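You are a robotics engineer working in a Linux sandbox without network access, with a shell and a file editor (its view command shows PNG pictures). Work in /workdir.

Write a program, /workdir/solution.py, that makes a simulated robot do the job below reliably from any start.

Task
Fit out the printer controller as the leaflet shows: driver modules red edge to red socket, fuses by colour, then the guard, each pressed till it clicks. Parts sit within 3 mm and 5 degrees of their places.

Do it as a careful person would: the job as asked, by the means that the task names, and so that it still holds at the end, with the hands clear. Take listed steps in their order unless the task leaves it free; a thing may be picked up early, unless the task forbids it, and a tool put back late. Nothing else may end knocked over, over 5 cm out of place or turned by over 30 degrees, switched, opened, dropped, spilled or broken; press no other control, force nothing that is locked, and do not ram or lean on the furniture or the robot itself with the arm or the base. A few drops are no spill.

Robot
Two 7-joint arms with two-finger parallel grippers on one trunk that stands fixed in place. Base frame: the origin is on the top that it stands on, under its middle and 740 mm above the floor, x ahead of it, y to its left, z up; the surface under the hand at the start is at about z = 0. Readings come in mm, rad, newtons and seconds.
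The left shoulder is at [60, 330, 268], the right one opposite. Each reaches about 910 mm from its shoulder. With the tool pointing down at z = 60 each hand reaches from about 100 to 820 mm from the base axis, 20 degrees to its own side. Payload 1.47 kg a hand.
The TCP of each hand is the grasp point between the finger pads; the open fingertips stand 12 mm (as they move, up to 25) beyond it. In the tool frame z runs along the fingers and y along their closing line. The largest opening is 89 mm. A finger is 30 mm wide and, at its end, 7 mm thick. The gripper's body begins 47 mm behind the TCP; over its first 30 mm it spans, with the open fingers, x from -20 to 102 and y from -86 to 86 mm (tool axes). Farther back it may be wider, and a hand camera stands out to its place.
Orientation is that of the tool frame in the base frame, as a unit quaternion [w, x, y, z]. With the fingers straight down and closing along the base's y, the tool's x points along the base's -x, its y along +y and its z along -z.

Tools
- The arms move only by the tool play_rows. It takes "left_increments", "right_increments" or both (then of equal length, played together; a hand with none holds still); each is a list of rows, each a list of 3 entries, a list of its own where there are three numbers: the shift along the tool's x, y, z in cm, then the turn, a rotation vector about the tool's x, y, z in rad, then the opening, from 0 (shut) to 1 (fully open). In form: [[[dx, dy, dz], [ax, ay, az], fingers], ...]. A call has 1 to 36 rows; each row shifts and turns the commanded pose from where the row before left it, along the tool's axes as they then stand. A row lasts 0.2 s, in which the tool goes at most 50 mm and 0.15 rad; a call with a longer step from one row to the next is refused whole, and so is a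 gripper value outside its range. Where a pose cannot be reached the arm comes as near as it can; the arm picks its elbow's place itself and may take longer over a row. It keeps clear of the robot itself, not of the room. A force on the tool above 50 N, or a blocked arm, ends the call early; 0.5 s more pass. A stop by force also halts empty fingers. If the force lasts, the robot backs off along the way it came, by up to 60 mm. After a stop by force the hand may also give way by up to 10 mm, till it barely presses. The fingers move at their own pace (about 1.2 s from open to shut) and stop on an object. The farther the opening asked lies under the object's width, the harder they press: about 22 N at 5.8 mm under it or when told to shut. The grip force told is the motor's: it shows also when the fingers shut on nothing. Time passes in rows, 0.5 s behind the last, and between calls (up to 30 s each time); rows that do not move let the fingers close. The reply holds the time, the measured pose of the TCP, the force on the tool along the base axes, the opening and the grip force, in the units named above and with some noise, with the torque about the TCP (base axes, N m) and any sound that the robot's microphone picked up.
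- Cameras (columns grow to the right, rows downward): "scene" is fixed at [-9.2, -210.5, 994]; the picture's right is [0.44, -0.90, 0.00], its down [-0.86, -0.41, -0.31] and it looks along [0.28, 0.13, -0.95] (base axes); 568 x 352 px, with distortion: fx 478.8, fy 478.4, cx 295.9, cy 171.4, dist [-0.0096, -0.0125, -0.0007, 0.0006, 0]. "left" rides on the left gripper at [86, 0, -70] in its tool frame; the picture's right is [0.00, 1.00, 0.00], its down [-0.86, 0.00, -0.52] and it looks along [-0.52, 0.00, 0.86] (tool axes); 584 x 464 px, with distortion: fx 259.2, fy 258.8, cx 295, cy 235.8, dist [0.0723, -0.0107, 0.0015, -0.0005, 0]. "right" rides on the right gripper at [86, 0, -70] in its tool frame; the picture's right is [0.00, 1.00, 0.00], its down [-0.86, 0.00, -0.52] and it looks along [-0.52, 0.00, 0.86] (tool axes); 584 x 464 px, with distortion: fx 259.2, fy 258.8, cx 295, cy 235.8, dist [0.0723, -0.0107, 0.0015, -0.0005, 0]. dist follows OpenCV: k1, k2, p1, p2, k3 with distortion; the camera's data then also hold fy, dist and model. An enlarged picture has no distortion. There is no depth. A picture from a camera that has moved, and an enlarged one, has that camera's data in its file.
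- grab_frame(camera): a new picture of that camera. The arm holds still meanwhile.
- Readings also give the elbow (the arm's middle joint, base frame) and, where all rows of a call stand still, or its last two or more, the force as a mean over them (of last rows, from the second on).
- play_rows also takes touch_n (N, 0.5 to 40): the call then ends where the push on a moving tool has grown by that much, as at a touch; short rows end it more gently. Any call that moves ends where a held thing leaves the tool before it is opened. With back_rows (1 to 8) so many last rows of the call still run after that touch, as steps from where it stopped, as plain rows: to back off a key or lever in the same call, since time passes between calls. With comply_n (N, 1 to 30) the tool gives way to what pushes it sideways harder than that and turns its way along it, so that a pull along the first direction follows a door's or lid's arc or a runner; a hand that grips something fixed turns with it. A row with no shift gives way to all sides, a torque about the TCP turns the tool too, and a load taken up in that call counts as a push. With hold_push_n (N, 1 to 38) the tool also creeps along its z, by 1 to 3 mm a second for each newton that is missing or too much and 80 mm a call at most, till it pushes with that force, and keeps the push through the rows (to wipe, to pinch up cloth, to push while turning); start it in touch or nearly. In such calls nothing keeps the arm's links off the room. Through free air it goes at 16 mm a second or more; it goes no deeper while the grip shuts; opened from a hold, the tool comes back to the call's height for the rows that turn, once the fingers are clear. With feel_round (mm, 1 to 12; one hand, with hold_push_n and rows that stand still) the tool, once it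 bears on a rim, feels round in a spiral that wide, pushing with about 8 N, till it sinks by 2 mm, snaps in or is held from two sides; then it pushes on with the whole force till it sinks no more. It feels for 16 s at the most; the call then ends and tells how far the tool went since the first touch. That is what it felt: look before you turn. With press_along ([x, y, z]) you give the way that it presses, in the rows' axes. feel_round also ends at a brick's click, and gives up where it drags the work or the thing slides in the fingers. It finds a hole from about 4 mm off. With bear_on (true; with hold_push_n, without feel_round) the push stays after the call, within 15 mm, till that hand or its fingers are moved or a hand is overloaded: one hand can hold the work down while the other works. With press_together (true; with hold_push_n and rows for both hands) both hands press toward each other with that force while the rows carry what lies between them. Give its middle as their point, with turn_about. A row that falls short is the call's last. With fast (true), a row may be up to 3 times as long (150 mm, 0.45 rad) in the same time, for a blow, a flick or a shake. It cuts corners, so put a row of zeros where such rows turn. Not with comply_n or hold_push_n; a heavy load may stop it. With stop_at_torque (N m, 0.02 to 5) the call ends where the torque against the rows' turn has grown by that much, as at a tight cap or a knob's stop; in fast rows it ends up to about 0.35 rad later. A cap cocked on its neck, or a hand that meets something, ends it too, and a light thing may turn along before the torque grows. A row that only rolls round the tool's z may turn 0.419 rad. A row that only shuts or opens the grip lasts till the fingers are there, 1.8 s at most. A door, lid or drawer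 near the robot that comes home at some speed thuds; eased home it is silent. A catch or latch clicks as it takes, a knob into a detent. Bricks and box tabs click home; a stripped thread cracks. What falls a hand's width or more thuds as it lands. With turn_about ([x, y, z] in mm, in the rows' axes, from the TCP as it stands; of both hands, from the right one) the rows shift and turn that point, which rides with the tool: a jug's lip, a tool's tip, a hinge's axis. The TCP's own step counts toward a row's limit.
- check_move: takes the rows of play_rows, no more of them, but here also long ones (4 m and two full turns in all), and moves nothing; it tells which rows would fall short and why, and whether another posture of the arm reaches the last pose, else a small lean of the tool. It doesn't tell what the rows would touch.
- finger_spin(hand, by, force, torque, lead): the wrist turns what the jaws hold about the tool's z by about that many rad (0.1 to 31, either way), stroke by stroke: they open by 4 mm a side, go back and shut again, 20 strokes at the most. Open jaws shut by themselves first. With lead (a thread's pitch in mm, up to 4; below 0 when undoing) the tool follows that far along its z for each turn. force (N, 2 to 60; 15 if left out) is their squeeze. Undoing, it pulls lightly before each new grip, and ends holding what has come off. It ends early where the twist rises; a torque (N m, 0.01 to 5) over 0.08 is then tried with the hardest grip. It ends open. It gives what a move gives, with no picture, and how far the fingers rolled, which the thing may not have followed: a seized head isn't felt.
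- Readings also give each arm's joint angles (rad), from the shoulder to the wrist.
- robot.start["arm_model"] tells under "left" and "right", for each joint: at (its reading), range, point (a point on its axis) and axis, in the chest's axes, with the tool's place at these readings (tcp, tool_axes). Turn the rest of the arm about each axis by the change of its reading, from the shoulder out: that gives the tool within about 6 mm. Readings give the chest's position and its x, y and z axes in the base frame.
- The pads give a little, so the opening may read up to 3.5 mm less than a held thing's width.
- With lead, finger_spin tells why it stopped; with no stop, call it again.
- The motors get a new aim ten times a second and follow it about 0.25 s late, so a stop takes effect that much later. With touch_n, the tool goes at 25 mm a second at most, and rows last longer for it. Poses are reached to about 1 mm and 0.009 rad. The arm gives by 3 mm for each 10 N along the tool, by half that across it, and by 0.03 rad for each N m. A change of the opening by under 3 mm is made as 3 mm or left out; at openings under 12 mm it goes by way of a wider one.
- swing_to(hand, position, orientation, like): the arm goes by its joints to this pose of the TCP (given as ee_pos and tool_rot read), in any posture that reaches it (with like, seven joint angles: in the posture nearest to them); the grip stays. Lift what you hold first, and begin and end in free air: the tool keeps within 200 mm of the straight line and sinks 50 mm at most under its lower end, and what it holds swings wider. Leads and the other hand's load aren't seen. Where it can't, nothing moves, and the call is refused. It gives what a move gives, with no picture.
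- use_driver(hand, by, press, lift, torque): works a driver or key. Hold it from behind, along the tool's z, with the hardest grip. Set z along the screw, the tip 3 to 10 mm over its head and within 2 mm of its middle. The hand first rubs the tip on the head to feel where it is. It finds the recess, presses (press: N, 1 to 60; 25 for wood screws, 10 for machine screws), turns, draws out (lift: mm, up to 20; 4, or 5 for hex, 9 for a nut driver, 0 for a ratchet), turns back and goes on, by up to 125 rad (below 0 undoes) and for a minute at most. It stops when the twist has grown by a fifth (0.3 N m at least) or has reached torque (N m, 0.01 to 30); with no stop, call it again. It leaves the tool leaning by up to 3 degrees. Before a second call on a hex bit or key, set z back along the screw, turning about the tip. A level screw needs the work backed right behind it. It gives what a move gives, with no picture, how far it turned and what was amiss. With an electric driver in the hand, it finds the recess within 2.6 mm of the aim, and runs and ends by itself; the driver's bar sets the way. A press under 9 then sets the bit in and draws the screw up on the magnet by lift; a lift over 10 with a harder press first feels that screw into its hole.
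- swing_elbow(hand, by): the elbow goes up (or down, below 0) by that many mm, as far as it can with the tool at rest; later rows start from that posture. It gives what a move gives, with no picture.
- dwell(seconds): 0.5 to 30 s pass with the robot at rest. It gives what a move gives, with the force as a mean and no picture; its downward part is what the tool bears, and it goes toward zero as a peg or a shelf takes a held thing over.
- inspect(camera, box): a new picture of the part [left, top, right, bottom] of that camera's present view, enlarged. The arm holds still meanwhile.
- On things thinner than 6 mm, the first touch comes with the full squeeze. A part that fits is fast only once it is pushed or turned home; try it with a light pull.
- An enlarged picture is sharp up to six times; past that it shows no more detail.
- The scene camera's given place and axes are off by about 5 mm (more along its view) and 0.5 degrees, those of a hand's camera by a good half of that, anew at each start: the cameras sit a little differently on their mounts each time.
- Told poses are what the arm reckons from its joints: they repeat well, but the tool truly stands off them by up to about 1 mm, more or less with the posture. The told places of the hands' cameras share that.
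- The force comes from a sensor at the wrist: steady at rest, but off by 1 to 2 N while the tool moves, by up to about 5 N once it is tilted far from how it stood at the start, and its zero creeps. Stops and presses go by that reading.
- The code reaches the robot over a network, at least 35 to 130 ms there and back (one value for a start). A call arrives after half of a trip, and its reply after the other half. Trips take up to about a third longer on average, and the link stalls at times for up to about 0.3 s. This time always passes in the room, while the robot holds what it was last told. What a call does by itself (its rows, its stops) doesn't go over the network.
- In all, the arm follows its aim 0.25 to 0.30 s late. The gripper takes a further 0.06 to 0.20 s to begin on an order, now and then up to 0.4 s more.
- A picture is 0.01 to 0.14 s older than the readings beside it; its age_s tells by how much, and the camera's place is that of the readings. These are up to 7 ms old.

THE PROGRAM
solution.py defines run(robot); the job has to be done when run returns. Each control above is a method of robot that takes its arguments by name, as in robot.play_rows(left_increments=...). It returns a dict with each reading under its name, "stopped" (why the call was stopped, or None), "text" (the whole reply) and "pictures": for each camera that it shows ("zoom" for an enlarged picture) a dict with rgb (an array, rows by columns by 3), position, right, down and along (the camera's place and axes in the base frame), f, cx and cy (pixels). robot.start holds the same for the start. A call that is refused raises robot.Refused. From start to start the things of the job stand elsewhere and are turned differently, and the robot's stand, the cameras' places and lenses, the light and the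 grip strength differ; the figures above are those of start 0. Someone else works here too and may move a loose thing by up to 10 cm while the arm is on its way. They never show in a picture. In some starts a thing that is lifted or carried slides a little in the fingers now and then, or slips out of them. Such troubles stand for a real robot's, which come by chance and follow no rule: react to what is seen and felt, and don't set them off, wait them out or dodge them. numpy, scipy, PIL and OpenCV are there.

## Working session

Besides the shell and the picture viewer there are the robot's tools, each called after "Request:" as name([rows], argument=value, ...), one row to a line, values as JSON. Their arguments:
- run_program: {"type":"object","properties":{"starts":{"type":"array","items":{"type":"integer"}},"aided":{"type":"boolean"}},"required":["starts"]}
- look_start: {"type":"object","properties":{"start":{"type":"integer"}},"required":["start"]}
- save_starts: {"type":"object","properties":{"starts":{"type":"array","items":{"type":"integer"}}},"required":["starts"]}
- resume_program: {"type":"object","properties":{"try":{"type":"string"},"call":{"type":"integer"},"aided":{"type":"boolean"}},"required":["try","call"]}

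Start 0 reads:
time: 0.0
left_ee_pos: [385.9, 66.9, 295.8]
left_tool_rot: [0.0, 0.0, 1.0, 0.0]
left_wrist_force: [0.0, 0.0, 0.0]
left_wrist_torque: [0.0, 0.0, 0.0]
left_width: 88.7
left_grip_force: 0.1
left_joint angles: [0.695, -0.202, -0.016, 2.063, -0.003, 1.283, -2.461]
left_elbow: [55.0, 336.1, 566.0]
right_ee_pos: [431.0, -279.6, 336.9]
right_tool_rot: [0.0, 0.0, 1.0, 0.0]
right_wrist_force: [0.0, 0.0, 0.0]
right_wrist_torque: [0.0, 0.0, 0.0]
right_width: 88.7
right_grip_force: 0.1
right_joint angles: [1.531, -0.808, -0.925, 2.033, -0.618, 1.651, -2.41]
right_elbow: [93.9, -520.9, 493.0]
chest position: [0.1, -0.1, 267.9]
chest axes: [[1.0, -0.0004, 0.0], [0.0004, 1.0, 0.0], [0.0, 0.0, 1.0]]
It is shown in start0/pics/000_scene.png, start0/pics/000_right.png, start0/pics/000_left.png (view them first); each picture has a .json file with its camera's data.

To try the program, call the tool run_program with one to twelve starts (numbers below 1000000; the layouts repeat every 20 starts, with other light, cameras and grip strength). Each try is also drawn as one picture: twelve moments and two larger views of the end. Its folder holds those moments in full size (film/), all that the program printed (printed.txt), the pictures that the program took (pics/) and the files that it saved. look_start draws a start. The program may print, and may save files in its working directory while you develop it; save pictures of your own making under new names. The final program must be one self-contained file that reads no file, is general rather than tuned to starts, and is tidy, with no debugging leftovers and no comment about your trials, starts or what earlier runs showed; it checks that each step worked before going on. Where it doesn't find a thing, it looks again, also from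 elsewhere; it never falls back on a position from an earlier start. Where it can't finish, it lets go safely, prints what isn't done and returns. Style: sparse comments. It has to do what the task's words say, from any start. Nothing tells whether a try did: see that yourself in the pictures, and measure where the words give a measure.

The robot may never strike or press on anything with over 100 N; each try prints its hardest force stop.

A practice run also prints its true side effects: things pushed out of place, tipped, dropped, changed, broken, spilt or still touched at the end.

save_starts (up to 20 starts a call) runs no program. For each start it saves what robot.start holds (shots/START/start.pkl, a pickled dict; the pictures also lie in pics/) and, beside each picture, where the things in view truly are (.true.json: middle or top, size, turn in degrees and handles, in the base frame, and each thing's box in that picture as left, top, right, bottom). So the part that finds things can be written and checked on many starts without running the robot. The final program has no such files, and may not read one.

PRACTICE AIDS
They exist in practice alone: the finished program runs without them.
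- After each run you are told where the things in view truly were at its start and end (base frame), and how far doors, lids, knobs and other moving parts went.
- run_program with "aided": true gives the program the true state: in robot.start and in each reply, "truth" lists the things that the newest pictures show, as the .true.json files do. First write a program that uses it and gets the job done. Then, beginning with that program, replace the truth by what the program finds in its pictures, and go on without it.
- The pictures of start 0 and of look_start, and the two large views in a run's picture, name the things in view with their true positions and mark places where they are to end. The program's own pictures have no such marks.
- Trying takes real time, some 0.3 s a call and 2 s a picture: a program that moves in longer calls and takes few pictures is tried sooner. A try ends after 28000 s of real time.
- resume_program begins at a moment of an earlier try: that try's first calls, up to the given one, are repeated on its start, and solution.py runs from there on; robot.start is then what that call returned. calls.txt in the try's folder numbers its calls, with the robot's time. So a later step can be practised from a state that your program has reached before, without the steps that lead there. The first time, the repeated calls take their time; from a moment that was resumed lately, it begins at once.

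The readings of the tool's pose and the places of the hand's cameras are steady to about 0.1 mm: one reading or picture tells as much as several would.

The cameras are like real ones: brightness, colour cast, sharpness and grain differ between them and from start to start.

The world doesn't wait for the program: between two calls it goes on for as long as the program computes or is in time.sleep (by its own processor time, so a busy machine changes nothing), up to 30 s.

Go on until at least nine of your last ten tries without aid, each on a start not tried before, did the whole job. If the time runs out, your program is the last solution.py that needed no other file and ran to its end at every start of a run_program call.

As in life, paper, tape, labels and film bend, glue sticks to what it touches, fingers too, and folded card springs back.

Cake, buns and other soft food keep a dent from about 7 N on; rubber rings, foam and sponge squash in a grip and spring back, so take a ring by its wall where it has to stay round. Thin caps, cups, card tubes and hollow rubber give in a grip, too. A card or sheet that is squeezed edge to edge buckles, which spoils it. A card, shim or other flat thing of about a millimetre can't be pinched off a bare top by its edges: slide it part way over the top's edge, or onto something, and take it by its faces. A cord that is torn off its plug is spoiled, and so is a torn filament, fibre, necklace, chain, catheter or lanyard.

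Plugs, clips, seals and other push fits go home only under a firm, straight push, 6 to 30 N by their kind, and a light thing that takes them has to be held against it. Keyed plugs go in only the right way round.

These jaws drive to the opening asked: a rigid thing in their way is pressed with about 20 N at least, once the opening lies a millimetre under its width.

```bash
cd /workdir; ls -laR . | head -50; cat start0/pics/*.json; nproc; free -g; python3 --version; python3 -c "import cv2, scipy, numpy; print(cv2.__version__, scipy.__version__, numpy.__version__)"
```

```text
.:
total 16
drwxr-xr-x  4 agent agent 4096 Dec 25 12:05 .
drwxr-xr-x 22 root  root  4096 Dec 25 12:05 ..
drwxr-xr-x  2 agent agent 4096 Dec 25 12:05 pics
drwxr-xr-x  3 agent agent 4096 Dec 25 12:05 start0

./pics:
total 8
drwxr-xr-x 2 agent agent 4096 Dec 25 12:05 .
drwxr-xr-x 4 agent agent 4096 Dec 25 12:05 ..

./start0:
total 12
drwxr-xr-x 3 agent agent 4096 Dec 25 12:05 .
drwxr-xr-x 4 agent agent 4096 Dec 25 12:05 ..
drwxr-xr-x 2 agent agent 4096 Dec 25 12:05 pics

./start0/pics:
total 1084
drwxr-xr-x 2 agent agent   4096 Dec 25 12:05 .
drwxr-xr-x 3 agent agent   4096 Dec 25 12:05 ..
-rw-r--r-- 1 agent agent    271 Jan  1  1970 000_left.json
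-rw-r--r-- 1 agent agent 399392 Jan  1  1970 000_left.png
-rw-r--r-- 1 agent agent    271 Jan  1  1970 000_right.json
-rw-r--r-- 1 agent agent 398515 Jan  1  1970 000_right.png
-rw-r--r-- 1 agent agent    271 Jan  1  1970 000_scene.json
-rw-r--r-- 1 agent agent 285263 Jan  1  1970 000_scene.png
{"position": [297.2, 67.7, 366.4], "right": [-0.0002, 1.0, 0.0016], "down": [0.8555, -0.0006, 0.5178], "along": [0.5178, 0.0014, -0.8555], "f": 259.2, "cx": 295.0, "cy": 235.8, "fy": 258.8, "dist": [0.0723, -0.0107, 0.0015, -0.0005, 0], "model": "radial", "age_s": 0.026}{"position": [344.4, -279.9, 407.3], "right": [0.0002, 1.0, 0.0015], "down": [0.8557, -0.0009, 0.5174], "along": [0.5174, 0.0012, -0.8557], "f": 259.2, "cx": 295.0, "cy": 235.8, "fy": 258.8, "dist": [0.0723, -0.0107, 0.0015, -0.0005, 0], "model": "radial", "age_s": 0.03}{"position": [-9.2, -210.5, 994.0], "right": [0.436, -0.9, 0.0], "down": [-0.8564, -0.4149, -0.3072], "along": [0.2764, 0.1339, -0.9517], "f": 478.8, "cx": 295.9, "cy": 171.4, "fy": 478.4, "dist": [-0.0096, -0.0125, -0.0007, 0.0006, 0], "model": "radial", "age_s": 0.023}2
               total        used        free      shared  buff/cache   available
Mem:               3           0           3           0           0           3
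Swap:              0           0           0
Python 3.13.15
4.12.0 1.16.1 2.3.5
```

View /workdir/start0/pics/000_scene.png

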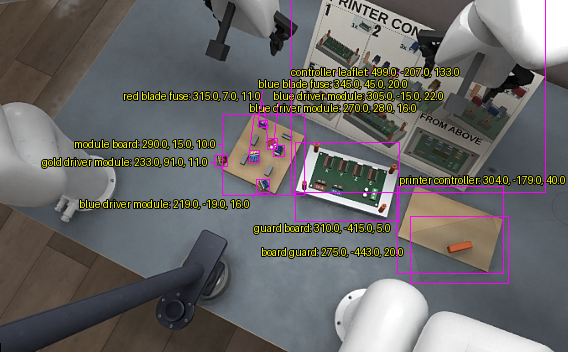

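View /workdir/start0/pics/000_right.png

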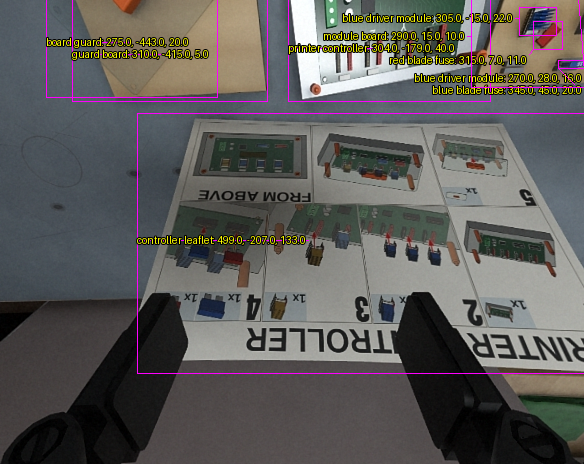

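View /workdir/start0/pics/000_left.png

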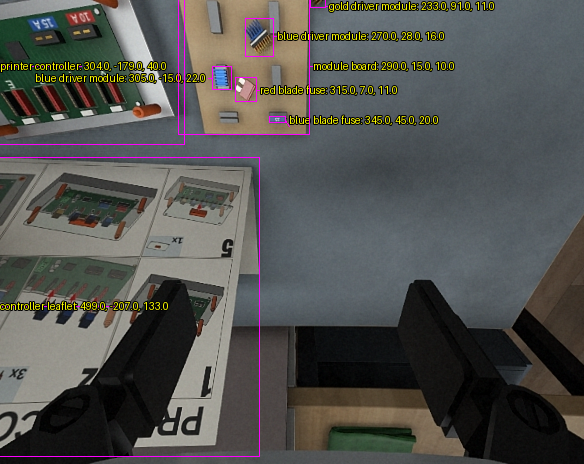

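Request:
save_starts(starts=[0,1,2,3,4,5,6,7,8,9,10,11,12,13,14,15,16,17,18,19])

```text
shots/0: start.pkl, pics/000_scene.true.json, pics/000_right.true.json, pics/000_left.true.json
shots/1: start.pkl, pics/000_scene.true.json, pics/000_right.true.json, pics/000_left.true.json
shots/2: start.pkl, pics/000_scene.true.json, pics/000_right.true.json, pics/000_left.true.json
shots/3: start.pkl, pics/000_scene.true.json, pics/000_right.true.json, pics/000_left.true.json
shots/4: start.pkl, pics/000_scene.true.json, pics/000_right.true.json, pics/000_left.true.json
shots/5: start.pkl, pics/000_scene.true.json, pics/000_right.true.json, pics/000_left.true.json
shots/6: start.pkl, pics/000_scene.true.json, pics/000_right.true.json, pics/000_left.true.json
shots/7: start.pkl, pics/000_scene.true.json, pics/000_right.true.json, pics/000_left.true.json
shots/8: start.pkl, pics/000_scene.true.json, pics/000_right.true.json, pics/000_left.true.json
shots/9: start.pkl, pics/000_scene.true.json, pics/000_right.true.json, pics/000_left.true.json
shots/10: start.pkl, pics/000_scene.true.json, pics/000_right.true.json, pics/000_left.true.json
shots/11: start.pkl, pics/000_scene.true.json, pics/000_right.true.json, pics/000_left.true.json
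shots/12: start.pkl, pics/000_scene.true.json, pics/000_right.true.json, pics/000_left.true.json
shots/13: start.pkl, pics/000_scene.true.json, pics/000_right.true.json, pics/000_left.true.json
shots/14: start.pkl, pics/000_scene.true.json, pics/000_right.true.json, pics/000_left.true.json
shots/15: start.pkl, pics/000_scene.true.json, pics/000_right.true.json, pics/000_left.true.json
shots/16: start.pkl, pics/000_scene.true.json, pics/000_right.true.json, pics/000_left.true.json
shots/17: start.pkl, pics/000_scene.true.json, pics/000_right.true.json, pics/000_left.true.json
shots/18: start.pkl, pics/000_scene.true.json, pics/000_right.true.json, pics/000_left.true.json
shots/19: start.pkl, pics/000_scene.true.json, pics/000_right.true.json, pics/000_left.true.json
```

```bash
cd /workdir; ls shots/0 shots/0/pics; cat shots/0/pics/000_scene.true.json; echo; python3 -c "
import pickle
s=pickle.load(open('shots/0/start.pkl','rb'))
for k,v in s.items():
    if k=='pictures':
        for c,p in v.items(): print(c,{a:(b.shape if hasattr(b,'shape') and b.ndim>1 else b) for a,b in p.items()})
    else: print(k,':',v)
"
```

```text
shots/0:
pics
start.pkl

shots/0/pics:
000_left.json
000_left.png
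000_left.true.json
000_right.json
000_right.png
000_right.true.json
000_scene.json
000_scene.png
000_scene.true.json
{"time_s": 0.0, "things": [{"name": "printer controller", "centre": [304.0, -179.0, 40.0], "size": [200.0, 110.0, 79.0], "yaw": -81.0, "tilt": 0, "foot_top_z": [0.0, 79.0], "box": [295, 142, 399, 221]}, {"name": "blue driver module", "centre": [270.0, 28.0, 16.0], "size": [15.0, 20.0, 23.0], "yaw": -145.0, "tilt": 97, "foot_top_z": [7.0, 25.0], "box": [249, 150, 259, 162]}, {"name": "blue driver module", "centre": [219.0, -19.0, 16.0], "size": [15.0, 20.0, 23.0], "yaw": -37.0, "tilt": 97, "foot_top_z": [7.0, 25.0], "box": [256, 179, 269, 192]}, {"name": "blue driver module", "centre": [305.0, -15.0, 22.0], "size": [15.0, 20.0, 23.0], "yaw": -90.0, "tilt": 0, "foot_top_z": [11.0, 34.0], "box": [273, 145, 284, 156]}, {"name": "gold driver module", "centre": [233.0, 91.0, 11.0], "size": [15.0, 20.0, 23.0], "yaw": 90.0, "tilt": 74, "foot_top_z": [-1.0, 24.0], "box": [214, 155, 227, 166]}, {"name": "red blade fuse", "centre": [315.0, 7.0, 11.0], "size": [19.0, 5.0, 19.0], "yaw": 146.0, "tilt": 86, "foot_top_z": [8.0, 15.0], "box": [267, 138, 277, 149]}, {"name": "blue blade fuse", "centre": [345.0, 45.0, 20.0], "size": [19.0, 5.0, 19.0], "yaw": -90.0, "tilt": 0, "foot_top_z": [11.0, 30.0], "box": [258, 120, 267, 127]}, {"name": "board guard", "centre": [275.0, -443.0, 20.0], "size": [182.0, 104.0, 22.0], "yaw": -51.0, "tilt": 0, "foot_top_z": [9.0, 31.0], "box": [410, 216, 508, 283]}, {"name": "controller leaflet", "centre": [499.0, -207.0, 133.0], "size": [420.0, 193.0, 265.0], "yaw": -92.0, "tilt": 0, "foot_top_z": [0.0, 265.0], "box": [291, -13, 545, 192]}, {"name": "module board", "centre": [290.0, 15.0, 10.0], "size": [130.0, 150.0, 19.0], "yaw": -90.0, "tilt":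 0, "foot_top_z": [0.0, 19.0], "box": [222, 114, 304, 195]}, {"name": "guard board", "centre": [310.0, -415.0, 5.0], "size": [196.0, 120.0, 9.0], "yaw": -87.0, "tilt": 0, "foot_top_z": [0.0, 9.0], "box": [397, 186, 503, 273]}]}
stopped : None
text : time: 0.0
left_ee_pos: [385.9, 66.9, 295.8]
left_tool_rot: [0.0, 0.0, 1.0, 0.0]
left_wrist_force: [0.0, 0.0, 0.0]
left_wrist_torque: [0.0, 0.0, 0.0]
left_width: 88.7
left_grip_force: 0.1
left_joint angles: [0.695, -0.202, -0.016, 2.063, -0.003, 1.283, -2.461]
left_elbow: [55.0, 336.1, 566.0]
right_ee_pos: [431.0, -279.6, 336.9]
right_tool_rot: [0.0, 0.0, 1.0, 0.0]
right_wrist_force: [0.0, 0.0, 0.0]
right_wrist_torque: [0.0, 0.0, 0.0]
right_width: 88.7
right_grip_force: 0.1
right_joint angles: [1.531, -0.808, -0.925, 2.033, -0.618, 1.651, -2.41]
right_elbow: [93.9, -520.9, 493.0]
chest position: [0.1, -0.1, 267.9]
chest axes: [[1.0, -0.0004, 0.0], [0.0004, 1.0, 0.0], [0.0, 0.0, 1.0]]
time : 0.0
left_ee_pos : [385.9, 66.9, 295.8]
left_tool_rot : [0.0, 0.0, 1.0, 0.0]
left_wrist_force : [0.0, 0.0, 0.0]
left_wrist_torque : [0.0, 0.0, 0.0]
left_width : 88.7
left_grip_force : 0.1
left_joint angles : [0.695, -0.202, -0.016, 2.063, -0.003, 1.283, -2.461]
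left_elbow : [55.0, 336.1, 566.0]
right_ee_pos : [431.0, -279.6, 336.9]
right_tool_rot : [0.0, 0.0, 1.0, 0.0]
right_wrist_force : [0.0, 0.0, 0.0]
right_wrist_torque : [0.0, 0.0, 0.0]
right_width : 88.7
right_grip_force : 0.1
right_joint angles : [1.531, -0.808, -0.925, 2.033, -0.618, 1.651, -2.41]
right_elbow : [93.9, -520.9, 493.0]
chest position : [0.1, -0.1, 267.9]
chest axes : [[1.0, -0.0004, 0.0], [0.0004, 1.0, 0.0], [0.0, 0.0, 1.0]]
scene {'position': array([  -9.2, -210.5,  994. ]), 'right': array([ 0.436, -0.9  ,  0.   ]), 'down': array([-0.8564, -0.4149, -0.3072]), 'along': array([ 0.2764,  0.1339, -0.9517]), 'f': 478.8, 'cx': 295.9, 'cy': 171.4, 'fy': 478.4, 'dist': array([-0.0096, -0.0125, -0.0007,  0.0006,  0.    ]), 'model': 'radial', 'age_s': 0.023, 'rgb': (352, 568, 3)}
right {'position': array([ 344.4, -279.9,  407.3]), 'right': array([2.0e-04, 1.0e+00, 1.5e-03]), 'down': array([ 0.8557, -0.0009,  0.5174]), 'along': array([ 0.5174,  0.0012, -0.8557]), 'f': 259.2, 'cx': 295.0, 'cy': 235.8, 'fy': 258.8, 'dist': array([ 0.0723, -0.0107,  0.0015, -0.0005,  0.    ]), 'model': 'radial', 'age_s': 0.03, 'rgb': (464, 584, 3)}
left {'position': array([297.2,  67.7, 366.4]), 'right': array([-2.0e-04,  1.0e+00,  1.6e-03]), 'down': array([ 8.555e-01, -6.000e-04,  5.178e-01]), 'along': array([ 0.5178,  0.0014, -0.8555]), 'f': 259.2, 'cx': 295.0, 'cy': 235.8, 'fy': 258.8, 'dist': array([ 0.0723, -0.0107,  0.0015, -0.0005,  0.    ]), 'model': 'radial', 'age_s': 0.026, 'rgb': (464, 584, 3)}
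arm_model : {'left': {'at': [0.69551, -0.20316, -0.01518, 2.06246, -0.00279, 1.28229, -2.46022], 'range': [[-3.05433, 3.05433], [-2.02458, 2.05949], [-3.05433, 3.05433], [-0.05236, 3.15905], [-3.05433, 3.05433], [-1.65806, 3.10669], [-3.05433, 3.05433]], 'point': [[60.0, 330.0, 0.0], [60.0, 330.0, 0.0], [14.6, 367.9, 287.0], [54.6, 335.5, 297.6], [326.9, 115.0, 274.4], [326.9, 115.0, 274.4], [385.9, 67.1, 177.4]], 'axis': [[0.0, 0.0, -1.0], [0.6407, 0.7678, 0.0], [0.1549, -0.1293, -0.9794], [0.6292, 0.7772, -0.0031], [-0.7446, 0.6039, 0.2846], [0.6298, 0.7767, -0.0004], [0.0003, 0.0002, 1.0]], 'slides': [False, False, False, False, False, False, False], 'tcp': [385.8, 67.1, 27.6], 'tool_axes': [[-1.0, 0.0, 0.0003], [0.0, 1.0, -0.0002], [-0.0003, -0.0002, -1.0]]}, 'right': {'at': [1.53083, -0.80774, -0.9252, 2.03366, -0.6175, 1.65178, -2.40995], 'range': [[-3.05433, 3.05433], [-2.02458, 2.05949], [-3.05433, 3.05433], [-0.05236, 3.15905], [-3.05433, 3.05433], [-1.65806, 3.10669], [-3.05433, 3.05433]], 'point': [[60.0, -330.0, 0.0], [60.0, -330.0, 0.0], [51.5, -541.6, 202.6], [94.3, -521.4, 225.4], [374.6, -330.3, 315.9], [374.6, -330.3, 315.9], [431.1, -279.5, 218.8]], 'axis': [[0.0, 0.0, 1.0], [-0.9992, 0.04, 0.0], [-0.0289, -0.7221, 0.6912], [-0.579, 0.5758, 0.5773], [0.742, 0.6656, 0.0803], [-0.6678, 0.7443, 0.0002], [-0.0006, -0.0002, -1.0]], 'slides': [False, False, False, False, False, False, False], 'tcp': [431.0, -279.6, 69.0], 'tool_axes': [[-1.0, 0.0004, 0.0006], [0.0004, 1.0, -0.0002], [-0.0006, -0.0002, -1.0]]}}
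```

```bash
cd /workdir; python3 -c "
import json,pickle
for i in range(20):
    s=pickle.load(open(f'shots/{i}/start.pkl','rb'))
    print('---',i,s['left_ee_pos'],s['right_ee_pos'],s['left_tool_rot'],s['right_tool_rot'], s['chest position'], s['pictures']['scene']['position'])
    d={}
    for c in ['scene','left','right']:
        for t in json.load(open(f'shots/{i}/pics/000_{c}.true.json'))['things']:
            d[(t['name'],tuple(t['centre']))]=t
    for t in d.values():
        print('  ',t['name'],t['centre'],t['size'],t['yaw'],t['tilt'],t['foot_top_z'], {k:v for k,v in t.items() if k not in ('name','centre','size','yaw','tilt','foot_top_z','box')} or '')
"
```

```text
--- 0 [385.9, 66.9, 295.8] [431.0, -279.6, 336.9] [0.0, 0.0, 1.0, 0.0] [0.0, 0.0, 1.0, 0.0] [0.1, -0.1, 267.9] [  -9.2 -210.5  994. ]
   printer controller [304.0, -179.0, 40.0] [200.0, 110.0, 79.0] -81.0 0 [0.0, 79.0] 
   blue driver module [270.0, 28.0, 16.0] [15.0, 20.0, 23.0] -145.0 97 [7.0, 25.0] 
   blue driver module [219.0, -19.0, 16.0] [15.0, 20.0, 23.0] -37.0 97 [7.0, 25.0] 
   blue driver module [305.0, -15.0, 22.0] [15.0, 20.0, 23.0] -90.0 0 [11.0, 34.0] 
   gold driver module [233.0, 91.0, 11.0] [15.0, 20.0, 23.0] 90.0 74 [-1.0, 24.0] 
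   red blade fuse [315.0, 7.0, 11.0] [19.0, 5.0, 19.0] 146.0 86 [8.0, 15.0] 
   blue blade fuse [345.0, 45.0, 20.0] [19.0, 5.0, 19.0] -90.0 0 [11.0, 30.0] 
   board guard [275.0, -443.0, 20.0] [182.0, 104.0, 22.0] -51.0 0 [9.0, 31.0] 
   controller leaflet [499.0, -207.0, 133.0] [420.0, 193.0, 265.0] -92.0 0 [0.0, 265.0] 
   module board [290.0, 15.0, 10.0] [130.0, 150.0, 19.0] -90.0 0 [0.0, 19.0] 
   guard board [310.0, -415.0, 5.0] [196.0, 120.0, 9.0] -87.0 0 [0.0, 9.0] 
--- 1 [428.0, 176.7, 292.0] [419.0, -196.0, 273.1] [0.0, 0.001, 1.0, 0.0] [0.001, -0.001, 1.0, 0.0] [-0.0, -0.1, 267.9] [ -37.8 -395.9 1000.2]
   printer controller [227.0, -151.0, 40.0] [200.0, 110.0, 79.0] 3.0 0 [0.0, 79.0] 
   blue driver module [255.0, 95.0, 22.0] [15.0, 20.0, 23.0] -90.0 0 [11.0, 34.0] 
   blue driver module [220.0, -13.0, 12.0] [15.0, 20.0, 23.0] -49.0 180 [0.0, 23.0] 
   blue driver module [255.0, 35.0, 22.0] [15.0, 20.0, 23.0] -90.0 0 [11.0, 34.0] 
   gold driver module [212.0, 59.0, 16.0] [15.0, 20.0, 23.0] 162.0 97 [7.0, 25.0] 
   red blade fuse [328.0, 41.0, 2.0] [19.0, 5.0, 19.0] -7.0 86 [-1.0, 6.0] 
   blue blade fuse [299.0, 142.0, 2.0] [19.0, 5.0, 19.0] 97.0 86 [-1.0, 6.0] 
   board guard [221.0, -416.0, 20.0] [182.0, 104.0, 22.0] 81.0 0 [9.0, 31.0] 
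   controller leaflet [473.0, -85.0, 133.0] [420.0, 193.0, 265.0] -85.0 0 [0.0, 265.0] 
   module board [240.0, 65.0, 10.0] [130.0, 150.0, 19.0] -90.0 0 [0.0, 19.0] 
   guard board [240.0, -395.0, 5.0] [196.0, 120.0, 9.0] -70.0 0 [0.0, 9.0] 
--- 2 [382.7, 260.8, 342.7] [435.5, -156.0, 276.7] [0.0, 0.0, 1.0, 0.0] [0.0, 0.0, 1.0, 0.0] [-0.1, 0.1, 268.0] [ -77.7   63.3 1008.8]
   printer controller [277.0, -72.0, 40.0] [200.0, 110.0, 79.0] 168.0 0 [0.0, 79.0] 
   blue driver module [332.0, 180.0, 16.0] [15.0, 20.0, 23.0] -10.0 97 [7.0, 25.0] 
   blue driver module [268.0, 53.0, 16.0] [15.0, 20.0, 23.0] 11.0 97 [7.0, 25.0] 
   blue driver module [309.0, 53.0, 16.0] [15.0, 20.0, 23.0] 138.0 97 [7.0, 25.0] 
   gold driver module [177.0, 153.0, 7.0] [15.0, 20.0, 23.0] -179.0 97 [-2.0, 16.0] 
   red blade fuse [355.0, 37.0, 2.0] [19.0, 5.0, 19.0] -69.0 86 [-1.0, 6.0] 
   blue blade fuse [345.0, 145.0, 20.0] [19.0, 5.0, 19.0] -90.0 0 [11.0, 30.0] 
   board guard [248.0, -365.0, 20.0] [182.0, 104.0, 22.0] -71.0 0 [9.0, 31.0] 
   controller leaflet [518.0, -217.0, 133.0] [420.0, 193.0, 265.0] -89.0 0 [0.0, 265.0] 
   guard board [288.0, -304.0, 5.0] [196.0, 120.0, 9.0] -87.0 0 [0.0, 9.0] 
   module board [290.0, 115.0, 10.0] [130.0, 150.0, 19.0] -90.0 0 [0.0, 19.0] 
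--- 3 [380.6, 91.3, 299.6] [346.0, -184.2, 344.8] [0.0, 0.001, 1.0, 0.0] [0.0, 0.001, 1.0, 0.0] [0.1, -0.2, 267.9] [-265.4  234.7  731.5]
   printer controller [306.0, -183.0, 40.0] [200.0, 110.0, 79.0] 76.0 0 [0.0, 79.0] 
   blue driver module [305.0, 54.0, 22.0] [15.0, 20.0, 23.0] -85.0 0 [11.0, 34.0] 
   blue driver module [231.0, -30.0, 16.0] [15.0, 20.0, 23.0] 139.0 97 [7.0, 25.0] 
   blue driver module [334.0, -34.0, 16.0] [15.0, 20.0, 23.0] 76.0 97 [7.0, 25.0] 
   gold driver module [248.0, 73.0, 16.0] [15.0, 20.0, 23.0] -136.0 97 [7.0, 25.0] 
   red blade fuse [351.0, -2.0, 20.0] [19.0, 5.0, 19.0] -85.0 0 [11.0, 30.0] 
   blue blade fuse [344.0, 89.0, 11.0] [19.0, 5.0, 19.0] 65.0 86 [8.0, 15.0] 
   board guard [288.0, -453.0, 20.0] [182.0, 104.0, 22.0] 106.0 0 [9.0, 31.0] 
   controller leaflet [516.0, -227.0, 133.0] [420.0, 193.0, 265.0] -87.0 0 [0.0, 265.0] 
   module board [293.0, 23.0, 10.0] [130.0, 150.0, 19.0] -85.0 0 [0.0, 19.0] 
   guard board [309.0, -424.0, 5.0] [196.0, 120.0, 9.0] -99.0 0 [0.0, 9.0] 
--- 4 [457.1, 73.4, 268.4] [410.3, -214.1, 277.3] [0.0, 0.0, 1.0, 0.0] [0.0, 0.001, 1.0, 0.0] [-0.2, 0.2, 268.1] [ -36.2 -262.8  994.2]
   printer controller [258.0, -156.0, 40.0] [200.0, 110.0, 79.0] -175.0 0 [0.0, 79.0] 
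   blue driver module [329.0, 73.0, 16.0] [15.0, 20.0, 23.0] -178.0 97 [7.0, 25.0] 
   blue driver module [227.0, -12.0, 16.0] [15.0, 20.0, 23.0] -172.0 97 [7.0, 25.0] 
   blue driver module [282.0, 29.0, 16.0] [15.0, 20.0, 23.0] 112.0 97 [7.0, 25.0] 
   gold driver module [232.0, 80.0, 16.0] [15.0, 20.0, 23.0] 110.0 97 [7.0, 25.0] 
   red blade fuse [370.0, -24.0, 2.0] [19.0, 5.0, 19.0] 64.0 86 [-1.0, 6.0] 
   blue blade fuse [387.0, 28.0, 2.0] [19.0, 5.0, 19.0] 4.0 86 [-1.0, 6.0] 
   board guard [250.0, -460.0, 20.0] [182.0, 104.0, 22.0] 111.0 0 [9.0, 31.0] 
   controller leaflet [487.0, -264.0, 133.0] [420.0, 193.0, 265.0] -91.0 0 [0.0, 265.0] 
   module board [282.0, 38.0, 10.0] [130.0, 150.0, 19.0] -106.0 0 [0.0, 19.0] 
   guard board [289.0, -407.0, 5.0] [196.0, 120.0, 9.0] -95.0 0 [0.0, 9.0] 
--- 5 [428.1, 175.2, 294.4] [350.0, -175.3, 332.4] [0.0, 0.001, 1.0, 0.001] [0.0, 0.0, 1.0, 0.001] [-0.0, 0.0, 268.0] [-123.4 -263.3 1020.8]
   printer controller [219.0, -141.0, 40.0] [200.0, 110.0, 79.0] -116.0 0 [0.0, 79.0] 
   blue driver module [243.0, 66.0, 16.0] [15.0, 20.0, 23.0] -164.0 97 [7.0, 25.0] 
   blue driver module [205.0, 52.0, 22.0] [15.0, 20.0, 23.0] -93.0 0 [11.0, 34.0] 
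   blue driver module [262.0, 29.0, 16.0] [15.0, 20.0, 23.0] 23.0 97 [7.0, 25.0] 
   gold driver module [209.0, 112.0, 22.0] [15.0, 20.0, 23.0] -93.0 0 [11.0, 34.0] 
   red blade fuse [295.0, 47.0, 20.0] [19.0, 5.0, 19.0] -93.0 0 [11.0, 30.0] 
   blue blade fuse [315.0, 118.0, 11.0] [19.0, 5.0, 19.0] 5.0 86 [8.0, 15.0] 
   board guard [263.0, -475.0, 20.0] [182.0, 104.0, 22.0] 165.0 0 [9.0, 31.0] 
   controller leaflet [448.0, -147.0, 133.0] [420.0, 193.0, 265.0] -88.0 0 [0.0, 265.0] 
   module board [242.0, 80.0, 10.0] [130.0, 150.0, 19.0] -93.0 0 [0.0, 19.0] 
   guard board [245.0, -381.0, 5.0] [196.0, 120.0, 9.0] -91.0 0 [0.0, 9.0] 
--- 6 [461.3, 33.4, 264.4] [236.7, -689.1, 271.6] [0.0, 0.0, 1.0, 0.0] [0.0, 0.0, 1.0, 0.001] [0.1, -0.1, 268.0] [ -94.  -165.5 1025.2]
   printer controller [219.0, -211.0, 40.0] [200.0, 110.0, 79.0] -89.0 0 [0.0, 79.0] 
   blue driver module [235.0, 32.0, 16.0] [15.0, 20.0, 23.0] 110.0 97 [7.0, 25.0] 
   blue driver module [178.0, -34.0, 16.0] [15.0, 20.0, 23.0] -149.0 97 [7.0, 25.0] 
   blue driver module [282.0, -33.0, 16.0] [15.0, 20.0, 23.0] -35.0 97 [7.0, 25.0] 
   gold driver module [170.0, 4.0, 16.0] [15.0, 20.0, 23.0] -92.0 97 [7.0, 25.0] 
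   red blade fuse [311.0, -67.0, 2.0] [19.0, 5.0, 19.0] -5.0 86 [-1.0, 6.0] 
   blue blade fuse [334.0, 21.0, 2.0] [19.0, 5.0, 19.0] -32.0 86 [-1.0, 6.0] 
   board guard [257.0, -510.0, 20.0] [182.0, 104.0, 22.0] -11.0 0 [9.0, 31.0] 
   controller leaflet [440.0, -208.0, 133.0] [420.0, 193.0, 265.0] -92.0 0 [0.0, 265.0] 
   module board [240.0, 15.0, 10.0] [130.0, 150.0, 19.0] -90.0 0 [0.0, 19.0] 
   guard board [244.0, -429.0, 5.0] [196.0, 120.0, 9.0] -90.0 0 [0.0, 9.0] 
--- 7 [374.4, 115.8, 330.0] [351.7, -172.2, 352.3] [0.0, -0.001, 1.0, 0.0] [0.0, 0.0, 1.0, -0.001] [-0.1, 0.1, 268.0] [ -42.3  -22.3 1028. ]
   printer controller [226.0, -179.0, 40.0] [200.0, 110.0, 79.0] -102.0 0 [0.0, 79.0] 
   blue driver module [228.0, 58.0, 16.0] [15.0, 20.0, 23.0] -64.0 97 [7.0, 25.0] 
   blue driver module [166.0, 40.0, 16.0] [15.0, 20.0, 23.0] 149.0 98 [7.0, 26.0] 
   blue driver module [242.0, 5.0, 22.0] [15.0, 20.0, 23.0] -109.0 0 [11.0, 34.0] 
   gold driver module [163.0, 104.0, 10.0] [15.0, 20.0, 23.0] 168.0 102 [-3.0, 22.0] 
   red blade fuse [302.0, -26.0, 8.0] [19.0, 5.0, 19.0] 15.0 100 [0.0, 16.0] 
   blue blade fuse [316.0, 69.0, 11.0] [19.0, 5.0, 19.0] -109.0 86 [8.0, 15.0] 
   board guard [221.0, -489.0, 20.0] [182.0, 104.0, 22.0] -148.0 0 [9.0, 31.0] 
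   controller leaflet [462.0, -247.0, 133.0] [420.0, 193.0, 265.0] -92.0 0 [0.0, 265.0] 
   module board [237.0, 39.0, 10.0] [130.0, 150.0, 19.0] -109.0 0 [0.0, 19.0] 
   guard board [243.0, -434.0, 5.0] [196.0, 120.0, 9.0] -94.0 0 [0.0, 9.0] 
--- 8 [462.8, 8.0, 271.5] [420.0, -484.2, 251.0] [0.0, 0.0, 1.0, 0.0] [0.0, 0.001, 1.0, 0.0] [0.0, -0.1, 267.9] [  15.  -218.5 1013.5]
   printer controller [292.0, -255.0, 40.0] [200.0, 110.0, 79.0] -92.0 0 [0.0, 79.0] 
   blue driver module [317.0, 15.0, 16.0] [15.0, 20.0, 23.0] 107.0 97 [7.0, 25.0] 
   blue driver module [252.0, -141.0, 7.0] [15.0, 20.0, 23.0] -92.0 97 [-2.0, 16.0] 
   blue driver module [278.0, -76.0, 16.0] [15.0, 20.0, 23.0] 32.0 97 [7.0, 25.0] 
   gold driver module [244.0, 66.0, 7.0] [15.0, 20.0, 23.0] 119.0 97 [-2.0, 16.0] 
   red blade fuse [392.0, -56.0, 2.0] [19.0, 5.0, 19.0] 96.0 86 [-1.0, 6.0] 
   blue blade fuse [345.0, -26.0, 11.0] [19.0, 5.0, 19.0] 0.0 86 [8.0, 15.0] 
   board guard [245.0, -576.0, 20.0] [182.0, 104.0, 22.0] 151.0 5 [0.0, 39.0] 
   controller leaflet [519.0, -153.0, 133.0] [420.0, 193.0, 265.0] -92.0 0 [0.0, 265.0] 
   guard board [309.0, -514.0, 5.0] [196.0, 120.0, 9.0] -89.0 0 [0.0, 9.0] 
   module board [290.0, -35.0, 10.0] [130.0, 150.0, 19.0] -90.0 0 [0.0, 19.0] 
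--- 9 [416.1, 202.4, 284.4] [385.0, -72.7, 332.6] [0.0, 0.001, 1.0, 0.0] [0.0, 0.0, 1.0, -0.001] [0.1, 0.1, 268.1] [-124.5 -131.3  978.6]
   printer controller [305.0, -81.0, 40.0] [200.0, 110.0, 79.0] -95.0 0 [0.0, 79.0] 
   blue driver module [308.0, 147.0, 22.0] [15.0, 20.0, 23.0] -91.0 0 [11.0, 34.0] 
   blue driver module [190.0, 88.0, 10.0] [15.0, 20.0, 23.0] 173.0 102 [-3.0, 22.0] 
   blue driver module [288.0, 68.0, 16.0] [15.0, 20.0, 23.0] -175.0 97 [7.0, 25.0] 
   gold driver module [242.0, 121.0, 16.0] [15.0, 20.0, 23.0] -134.0 97 [7.0, 25.0] 
   red blade fuse [347.0, 86.0, 20.0] [19.0, 5.0, 19.0] -91.0 0 [11.0, 30.0] 
   blue blade fuse [365.0, 178.0, 11.0] [19.0, 5.0, 19.0] 83.0 90 [8.0, 14.0] 
   board guard [260.0, -329.0, 20.0] [182.0, 104.0, 22.0] -115.0 0 [9.0, 31.0] 
   controller leaflet [514.0, -84.0, 133.0] [420.0, 193.0, 265.0] -92.0 0 [0.0, 265.0] 
   module board [293.0, 117.0, 10.0] [130.0, 150.0, 19.0] -91.0 0 [0.0, 19.0] 
--- 10 [385.7, 71.1, 321.5] [382.8, -259.1, 317.2] [0.001, 0.0, 1.0, -0.001] [0.001, -0.002, 1.0, -0.001] [-0.1, 0.1, 268.0] [ -66.2 -308.8 1012.6]
   printer controller [203.0, -172.0, 40.0] [200.0, 110.0, 79.0] 166.0 0 [0.0, 79.0] 
   blue driver module [246.0, 68.0, 16.0] [15.0, 20.0, 23.0] 102.0 97 [7.0, 25.0] 
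   blue driver module [151.0, -36.0, 12.0] [15.0, 20.0, 23.0] -177.0 180 [0.0, 23.0] 
   blue driver module [258.0, -67.0, 7.0] [15.0, 20.0, 23.0] 101.0 97 [-2.0, 16.0] 
   gold driver module [153.0, 90.0, 7.0] [15.0, 20.0, 23.0] -45.0 97 [-2.0, 16.0] 
   red blade fuse [336.0, -54.0, 2.0] [19.0, 5.0, 19.0] -113.0 86 [-1.0, 6.0] 
   blue blade fuse [337.0, 2.0, 2.0] [19.0, 5.0, 19.0] -122.0 86 [-1.0, 6.0] 
   board guard [197.0, -478.0, 20.0] [182.0, 104.0, 22.0] -134.0 0 [9.0, 31.0] 
   controller leaflet [471.0, -169.0, 133.0] [420.0, 193.0, 265.0] -85.0 0 [0.0, 265.0] 
   module board [240.0, 15.0, 10.0] [130.0, 150.0, 19.0] -90.0 0 [0.0, 19.0] 
   guard board [222.0, -387.0, 5.0] [196.0, 120.0, 9.0] -71.0 0 [0.0, 9.0] 
--- 11 [390.5, -30.3, 292.5] [391.3, -516.6, 306.1] [0.0, -0.001, 1.0, 0.0] [0.0, 0.0, 1.0, 0.0] [-0.0, 0.0, 268.0] [-174.3  336.3 1131.7]
   printer controller [242.0, -250.0, 40.0] [200.0, 110.0, 79.0] -82.0 0 [0.0, 79.0] 
   blue driver module [289.0, 45.0, 12.0] [15.0, 20.0, 23.0] 80.0 180 [0.0, 23.0] 
   blue driver module [192.0, -120.0, 12.0] [15.0, 20.0, 23.0] -92.0 180 [0.0, 23.0] 
   blue driver module [262.0, -82.0, 16.0] [15.0, 20.0, 23.0] -177.0 97 [7.0, 25.0] 
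   gold driver module [201.0, -28.0, 16.0] [15.0, 20.0, 23.0] 178.0 97 [7.0, 25.0] 
   red blade fuse [299.0, -96.0, 11.0] [19.0, 5.0, 19.0] 167.0 86 [8.0, 15.0] 
   blue blade fuse [329.0, -14.0, 2.0] [19.0, 5.0, 19.0] -26.0 86 [-1.0, 6.0] 
   board guard [215.0, -466.0, 20.0] [182.0, 104.0, 22.0] -31.0 0 [9.0, 31.0] 
   controller leaflet [469.0, -318.0, 133.0] [420.0, 193.0, 265.0] -97.0 0 [0.0, 265.0] 
   module board [240.0, -35.0, 10.0] [130.0, 150.0, 19.0] -90.0 0 [0.0, 19.0] 
   guard board [218.0, -494.0, 5.0] [196.0, 120.0, 9.0] -115.0 0 [0.0, 9.0] 
--- 12 [417.3, 200.4, 265.7] [443.8, -131.5, 265.5] [0.0, 0.001, 1.0, 0.001] [0.0, 0.0, 1.0, 0.0] [0.1, -0.0, 268.1] [ -36.1  -54.2 1004.9]
   printer controller [265.0, -109.0, 40.0] [200.0, 110.0, 79.0] -88.0 0 [0.0, 79.0] 
   blue driver module [293.0, 225.0, 7.0] [15.0, 20.0, 23.0] 17.0 97 [-2.0, 16.0] 
   blue driver module [189.0, 67.0, 10.0] [15.0, 20.0, 23.0] -165.0 102 [-3.0, 22.0] 
   blue driver module [298.0, 26.0, 10.0] [15.0, 20.0, 23.0] -111.0 102 [-3.0, 22.0] 
   gold driver module [203.0, 113.0, 12.0] [15.0, 20.0, 23.0] -178.0 180 [0.0, 23.0] 
   red blade fuse [365.0, 67.0, 11.0] [19.0, 5.0, 19.0] -118.0 86 [8.0, 15.0] 
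   blue blade fuse [347.0, 107.0, 11.0] [19.0, 5.0, 19.0] -164.0 86 [8.0, 15.0] 
   board guard [290.0, -363.0, 20.0] [182.0, 104.0, 22.0] -110.0 0 [9.0, 31.0] 
   controller leaflet [511.0, 35.0, 133.0] [420.0, 193.0, 265.0] -95.0 0 [0.0, 265.0] 
   module board [290.0, 115.0, 10.0] [130.0, 150.0, 19.0] -90.0 0 [0.0, 19.0] 
   guard board [257.0, -336.0, 5.0] [196.0, 120.0, 9.0] -76.0 0 [0.0, 9.0] 
--- 13 [382.9, 83.0, 344.7] [377.9, -266.9, 291.1] [0.0, 0.0, 1.0, 0.0] [0.0, 0.001, 1.0, 0.0] [-0.1, 0.0, 268.1] [  37.5 -234.4  996.4]
   printer controller [296.0, -168.0, 40.0] [200.0, 110.0, 79.0] -20.0 0 [0.0, 79.0] 
   blue driver module [295.0, 95.0, 12.0] [15.0, 20.0, 23.0] 124.0 180 [0.0, 23.0] 
   blue driver module [233.0, -2.0, 16.0] [15.0, 20.0, 23.0] 130.0 97 [7.0, 25.0] 
   blue driver module [305.0, -15.0, 22.0] [15.0, 20.0, 23.0] -90.0 0 [11.0, 34.0] 
   gold driver module [263.0, 76.0, 16.0] [15.0, 20.0, 23.0] -115.0 97 [7.0, 25.0] 
   red blade fuse [341.0, -36.0, 11.0] [19.0, 5.0, 19.0] -9.0 86 [8.0, 15.0] 
   blue blade fuse [345.0, 45.0, 20.0] [19.0, 5.0, 19.0] -90.0 0 [11.0, 30.0] 
   board guard [225.0, -423.0, 20.0] [182.0, 104.0, 22.0] -41.0 0 [9.0, 31.0] 
   controller leaflet [520.0, -190.0, 133.0] [420.0, 193.0, 265.0] -90.0 0 [0.0, 265.0] 
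   module board [290.0, 15.0, 10.0] [130.0, 150.0, 19.0] -90.0 0 [0.0, 19.0] 
   guard board [261.0, -479.0, 5.0] [196.0, 120.0, 9.0] -109.0 0 [0.0, 9.0] 
--- 14 [422.4, 188.3, 281.3] [427.2, -178.0, 254.8] [-0.002, 0.0, 1.0, 0.002] [0.0, 0.0, 1.0, 0.0] [-0.1, -0.1, 268.0] [  23.9 -152.4 1014.9]
   printer controller [266.0, -101.0, 40.0] [200.0, 110.0, 79.0] -85.0 0 [0.0, 79.0] 
   blue driver module [305.0, 145.0, 22.0] [15.0, 20.0, 23.0] -90.0 0 [11.0, 34.0] 
   blue driver module [283.0, 36.0, 11.0] [15.0, 20.0, 23.0] -126.0 79 [-1.0, 23.0] 
   blue driver module [329.0, 103.0, 16.0] [15.0, 20.0, 23.0] -148.0 97 [7.0, 25.0] 
   gold driver module [241.0, 121.0, 16.0] [15.0, 20.0, 23.0] -78.0 97 [7.0, 25.0] 
   red blade fuse [359.0, 60.0, 11.0] [19.0, 5.0, 19.0] -66.0 86 [8.0, 15.0] 
   blue blade fuse [374.0, 167.0, 7.0] [19.0, 5.0, 19.0] -161.0 80 [-2.0, 15.0] 
   board guard [329.0, -368.0, 20.0] [182.0, 104.0, 22.0] -92.0 0 [9.0, 31.0] 
   controller leaflet [512.0, -111.0, 133.0] [420.0, 193.0, 265.0] -89.0 0 [0.0, 265.0] 
   module board [290.0, 115.0, 10.0] [130.0, 150.0, 19.0] -90.0 0 [0.0, 19.0] 
   guard board [287.0, -329.0, 5.0] [196.0, 120.0, 9.0] -96.0 0 [0.0, 9.0] 
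--- 15 [459.5, 55.2, 229.9] [414.5, -417.7, 280.7] [0.0, 0.0, 1.0, 0.0] [0.0, 0.001, 1.0, 0.0] [-0.1, 0.1, 267.9] [-29.9   7.1 973.5]
   printer controller [216.0, -192.0, 40.0] [200.0, 110.0, 79.0] -88.0 0 [0.0, 79.0] 
   blue driver module [255.0, 45.0, 22.0] [15.0, 20.0, 23.0] -90.0 0 [11.0, 34.0] 
   blue driver module [177.0, -82.0, 10.0] [15.0, 20.0, 23.0] -68.0 102 [-3.0, 22.0] 
   blue driver module [250.0, -72.0, 10.0] [15.0, 20.0, 23.0] -83.0 102 [-3.0, 22.0] 
   gold driver module [205.0, 45.0, 22.0] [15.0, 20.0, 23.0] -90.0 0 [11.0, 34.0] 
   red blade fuse [275.0, 20.0, 11.0] [19.0, 5.0, 19.0] 28.0 86 [8.0, 15.0] 
   blue blade fuse [295.0, 45.0, 20.0] [19.0, 5.0, 19.0] -90.0 0 [11.0, 30.0] 
   board guard [246.0, -459.0, 20.0] [182.0, 104.0, 22.0] -85.0 0 [9.0, 31.0] 
   controller leaflet [458.0, -178.0, 133.0] [420.0, 193.0, 265.0] -91.0 0 [0.0, 265.0] 
   guard board [267.0, -416.0, 5.0] [196.0, 120.0, 9.0] -95.0 0 [0.0, 9.0] 
   module board [240.0, 15.0, 10.0] [130.0, 150.0, 19.0] -90.0 0 [0.0, 19.0] 
--- 16 [411.8, 211.6, 322.2] [384.6, -71.9, 350.7] [0.0, 0.0, 1.0, 0.0] [0.0, 0.0, 1.0, 0.0] [-0.1, 0.1, 267.9] [-56.4 135.3 953.4]
   printer controller [268.0, -71.0, 40.0] [200.0, 110.0, 79.0] -167.0 0 [0.0, 79.0] 
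   blue driver module [297.0, 136.0, 22.0] [15.0, 20.0, 23.0] -84.0 0 [11.0, 34.0] 
   blue driver module [230.0, 42.0, 16.0] [15.0, 20.0, 23.0] 72.0 97 [7.0, 25.0] 
   blue driver module [322.0, 55.0, 16.0] [15.0, 20.0, 23.0] 31.0 97 [7.0, 25.0] 
   gold driver module [224.0, 149.0, 16.0] [15.0, 20.0, 23.0] -68.0 97 [7.0, 25.0] 
   red blade fuse [377.0, 78.0, 2.0] [19.0, 5.0, 19.0] -157.0 86 [-1.0, 6.0] 
   blue blade fuse [359.0, 176.0, 8.0] [19.0, 5.0, 19.0] 49.0 106 [0.0, 16.0] 
   board guard [281.0, -271.0, 20.0] [182.0, 104.0, 22.0] 97.0 0 [9.0, 31.0] 
   controller leaflet [493.0, -130.0, 133.0] [420.0, 193.0, 265.0] -90.0 0 [0.0, 265.0] 
   module board [285.0, 105.0, 10.0] [130.0, 150.0, 19.0] -84.0 0 [0.0, 19.0] 
   guard board [273.0, -290.0, 5.0] [196.0, 120.0, 9.0] -93.0 0 [0.0, 9.0] 
--- 17 [447.3, 295.2, 272.1] [449.8, -108.5, 253.2] [0.001, 0.001, 1.0, 0.0] [0.0, 0.0, 1.0, 0.0] [-0.0, -0.0, 267.8] [-143.8 -124.7 1042.4]
   printer controller [242.0, -90.0, 40.0] [200.0, 110.0, 79.0] -100.0 0 [0.0, 79.0] 
   blue driver module [265.0, 140.0, 22.0] [15.0, 20.0, 23.0] -92.0 0 [11.0, 34.0] 
   blue driver module [184.0, 85.0, 16.0] [15.0, 20.0, 23.0] -111.0 97 [7.0, 25.0] 
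   blue driver module [240.0, 76.0, 16.0] [15.0, 20.0, 23.0] -69.0 97 [7.0, 25.0] 
   gold driver module [236.0, 173.0, 16.0] [15.0, 20.0, 23.0] -174.0 97 [7.0, 25.0] 
   red blade fuse [298.0, 102.0, 11.0] [19.0, 5.0, 19.0] -92.0 86 [8.0, 15.0] 
   blue blade fuse [305.0, 178.0, 7.0] [19.0, 5.0, 19.0] 178.0 119 [0.0, 14.0] 
   board guard [239.0, -375.0, 20.0] [182.0, 104.0, 22.0] -59.0 0 [9.0, 31.0] 
   controller leaflet [471.0, -114.0, 133.0] [420.0, 193.0, 265.0] -94.0 0 [0.0, 265.0] 
   module board [249.0, 110.0, 10.0] [130.0, 150.0, 19.0] -92.0 0 [0.0, 19.0] 
   guard board [216.0, -330.0, 5.0] [196.0, 120.0, 9.0] -82.0 0 [0.0, 9.0] 
--- 18 [453.1, 273.0, 262.6] [453.6, -92.8, 271.0] [0.0, 0.001, 1.0, 0.0] [0.0, 0.001, 1.0, 0.0] [0.0, 0.0, 268.0] [ -24.   123.4 1014.6]
   printer controller [299.0, -87.0, 40.0] [200.0, 110.0, 79.0] -102.0 0 [0.0, 79.0] 
   blue driver module [294.0, 171.0, 16.0] [15.0, 20.0, 23.0] -65.0 97 [7.0, 25.0] 
   blue driver module [226.0, 102.0, 16.0] [15.0, 20.0, 23.0] 87.0 97 [7.0, 25.0] 
   blue driver module [285.0, 101.0, 16.0] [15.0, 20.0, 23.0] 143.0 97 [7.0, 25.0] 
   gold driver module [255.0, 145.0, 22.0] [15.0, 20.0, 23.0] -90.0 0 [11.0, 34.0] 
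   red blade fuse [345.0, 85.0, 20.0] [19.0, 5.0, 19.0] -90.0 0 [11.0, 30.0] 
   blue blade fuse [393.0, 124.0, 2.0] [19.0, 5.0, 19.0] -90.0 86 [-1.0, 6.0] 
   board guard [262.0, -400.0, 20.0] [182.0, 104.0, 22.0] 2.0 0 [9.0, 31.0] 
   controller leaflet [489.0, -144.0, 133.0] [420.0, 193.0, 265.0] -90.0 0 [0.0, 265.0] 
   module board [290.0, 115.0, 10.0] [130.0, 150.0, 19.0] -90.0 0 [0.0, 19.0] 
   guard board [286.0, -364.0, 5.0] [196.0, 120.0, 9.0] -98.0 0 [0.0, 9.0] 
--- 19 [406.9, 220.3, 273.1] [381.0, -89.9, 309.1] [0.0, 0.0, 1.0, 0.0] [0.0, 0.001, 1.0, 0.0] [0.0, 0.1, 268.0] [ -7.2 -30.1 987.6]
   printer controller [279.0, -65.0, 40.0] [200.0, 110.0, 79.0] -176.0 0 [0.0, 79.0] 
   blue driver module [324.0, 206.0, 7.0] [15.0, 20.0, 23.0] 70.0 97 [-2.0, 16.0] 
   blue driver module [224.0, 89.0, 16.0] [15.0, 20.0, 23.0] -11.0 97 [7.0, 25.0] 
   blue driver module [302.0, 76.0, 22.0] [15.0, 20.0, 23.0] -94.0 0 [11.0, 34.0] 
   gold driver module [204.0, 145.0, 11.0] [15.0, 20.0, 23.0] 166.0 66 [-1.0, 22.0] 
   red blade fuse [340.0, 104.0, 11.0] [19.0, 5.0, 19.0] -98.0 86 [8.0, 15.0] 
   blue blade fuse [389.0, 132.0, 2.0] [19.0, 5.0, 19.0] -171.0 86 [-1.0, 6.0] 
   board guard [279.0, -308.0, 20.0] [182.0, 104.0, 22.0] 120.0 0 [9.0, 31.0] 
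   controller leaflet [523.0, -79.0, 133.0] [420.0, 193.0, 265.0] -82.0 0 [0.0, 265.0] 
   module board [289.0, 107.0, 10.0] [130.0, 150.0, 19.0] -94.0 0 [0.0, 19.0] 
   guard board [274.0, -370.0, 5.0] [196.0, 120.0, 9.0] -96.0 0 [0.0, 9.0] 
```

```bash
cd /workdir; mkdir -p v; python3 -c "
from PIL import Image
for k in range(2):
  W=Image.new('RGB',(568*3,352*4))
  for j in range(12):
    i=k*12+j
    if i<20: W.paste(Image.open(f'shots/{i}/pics/000_scene.png'),(568*(j%3),352*(j//3)))
  W.save(f'v/scenes{k}.png')
"
```

```text
(no output)
```

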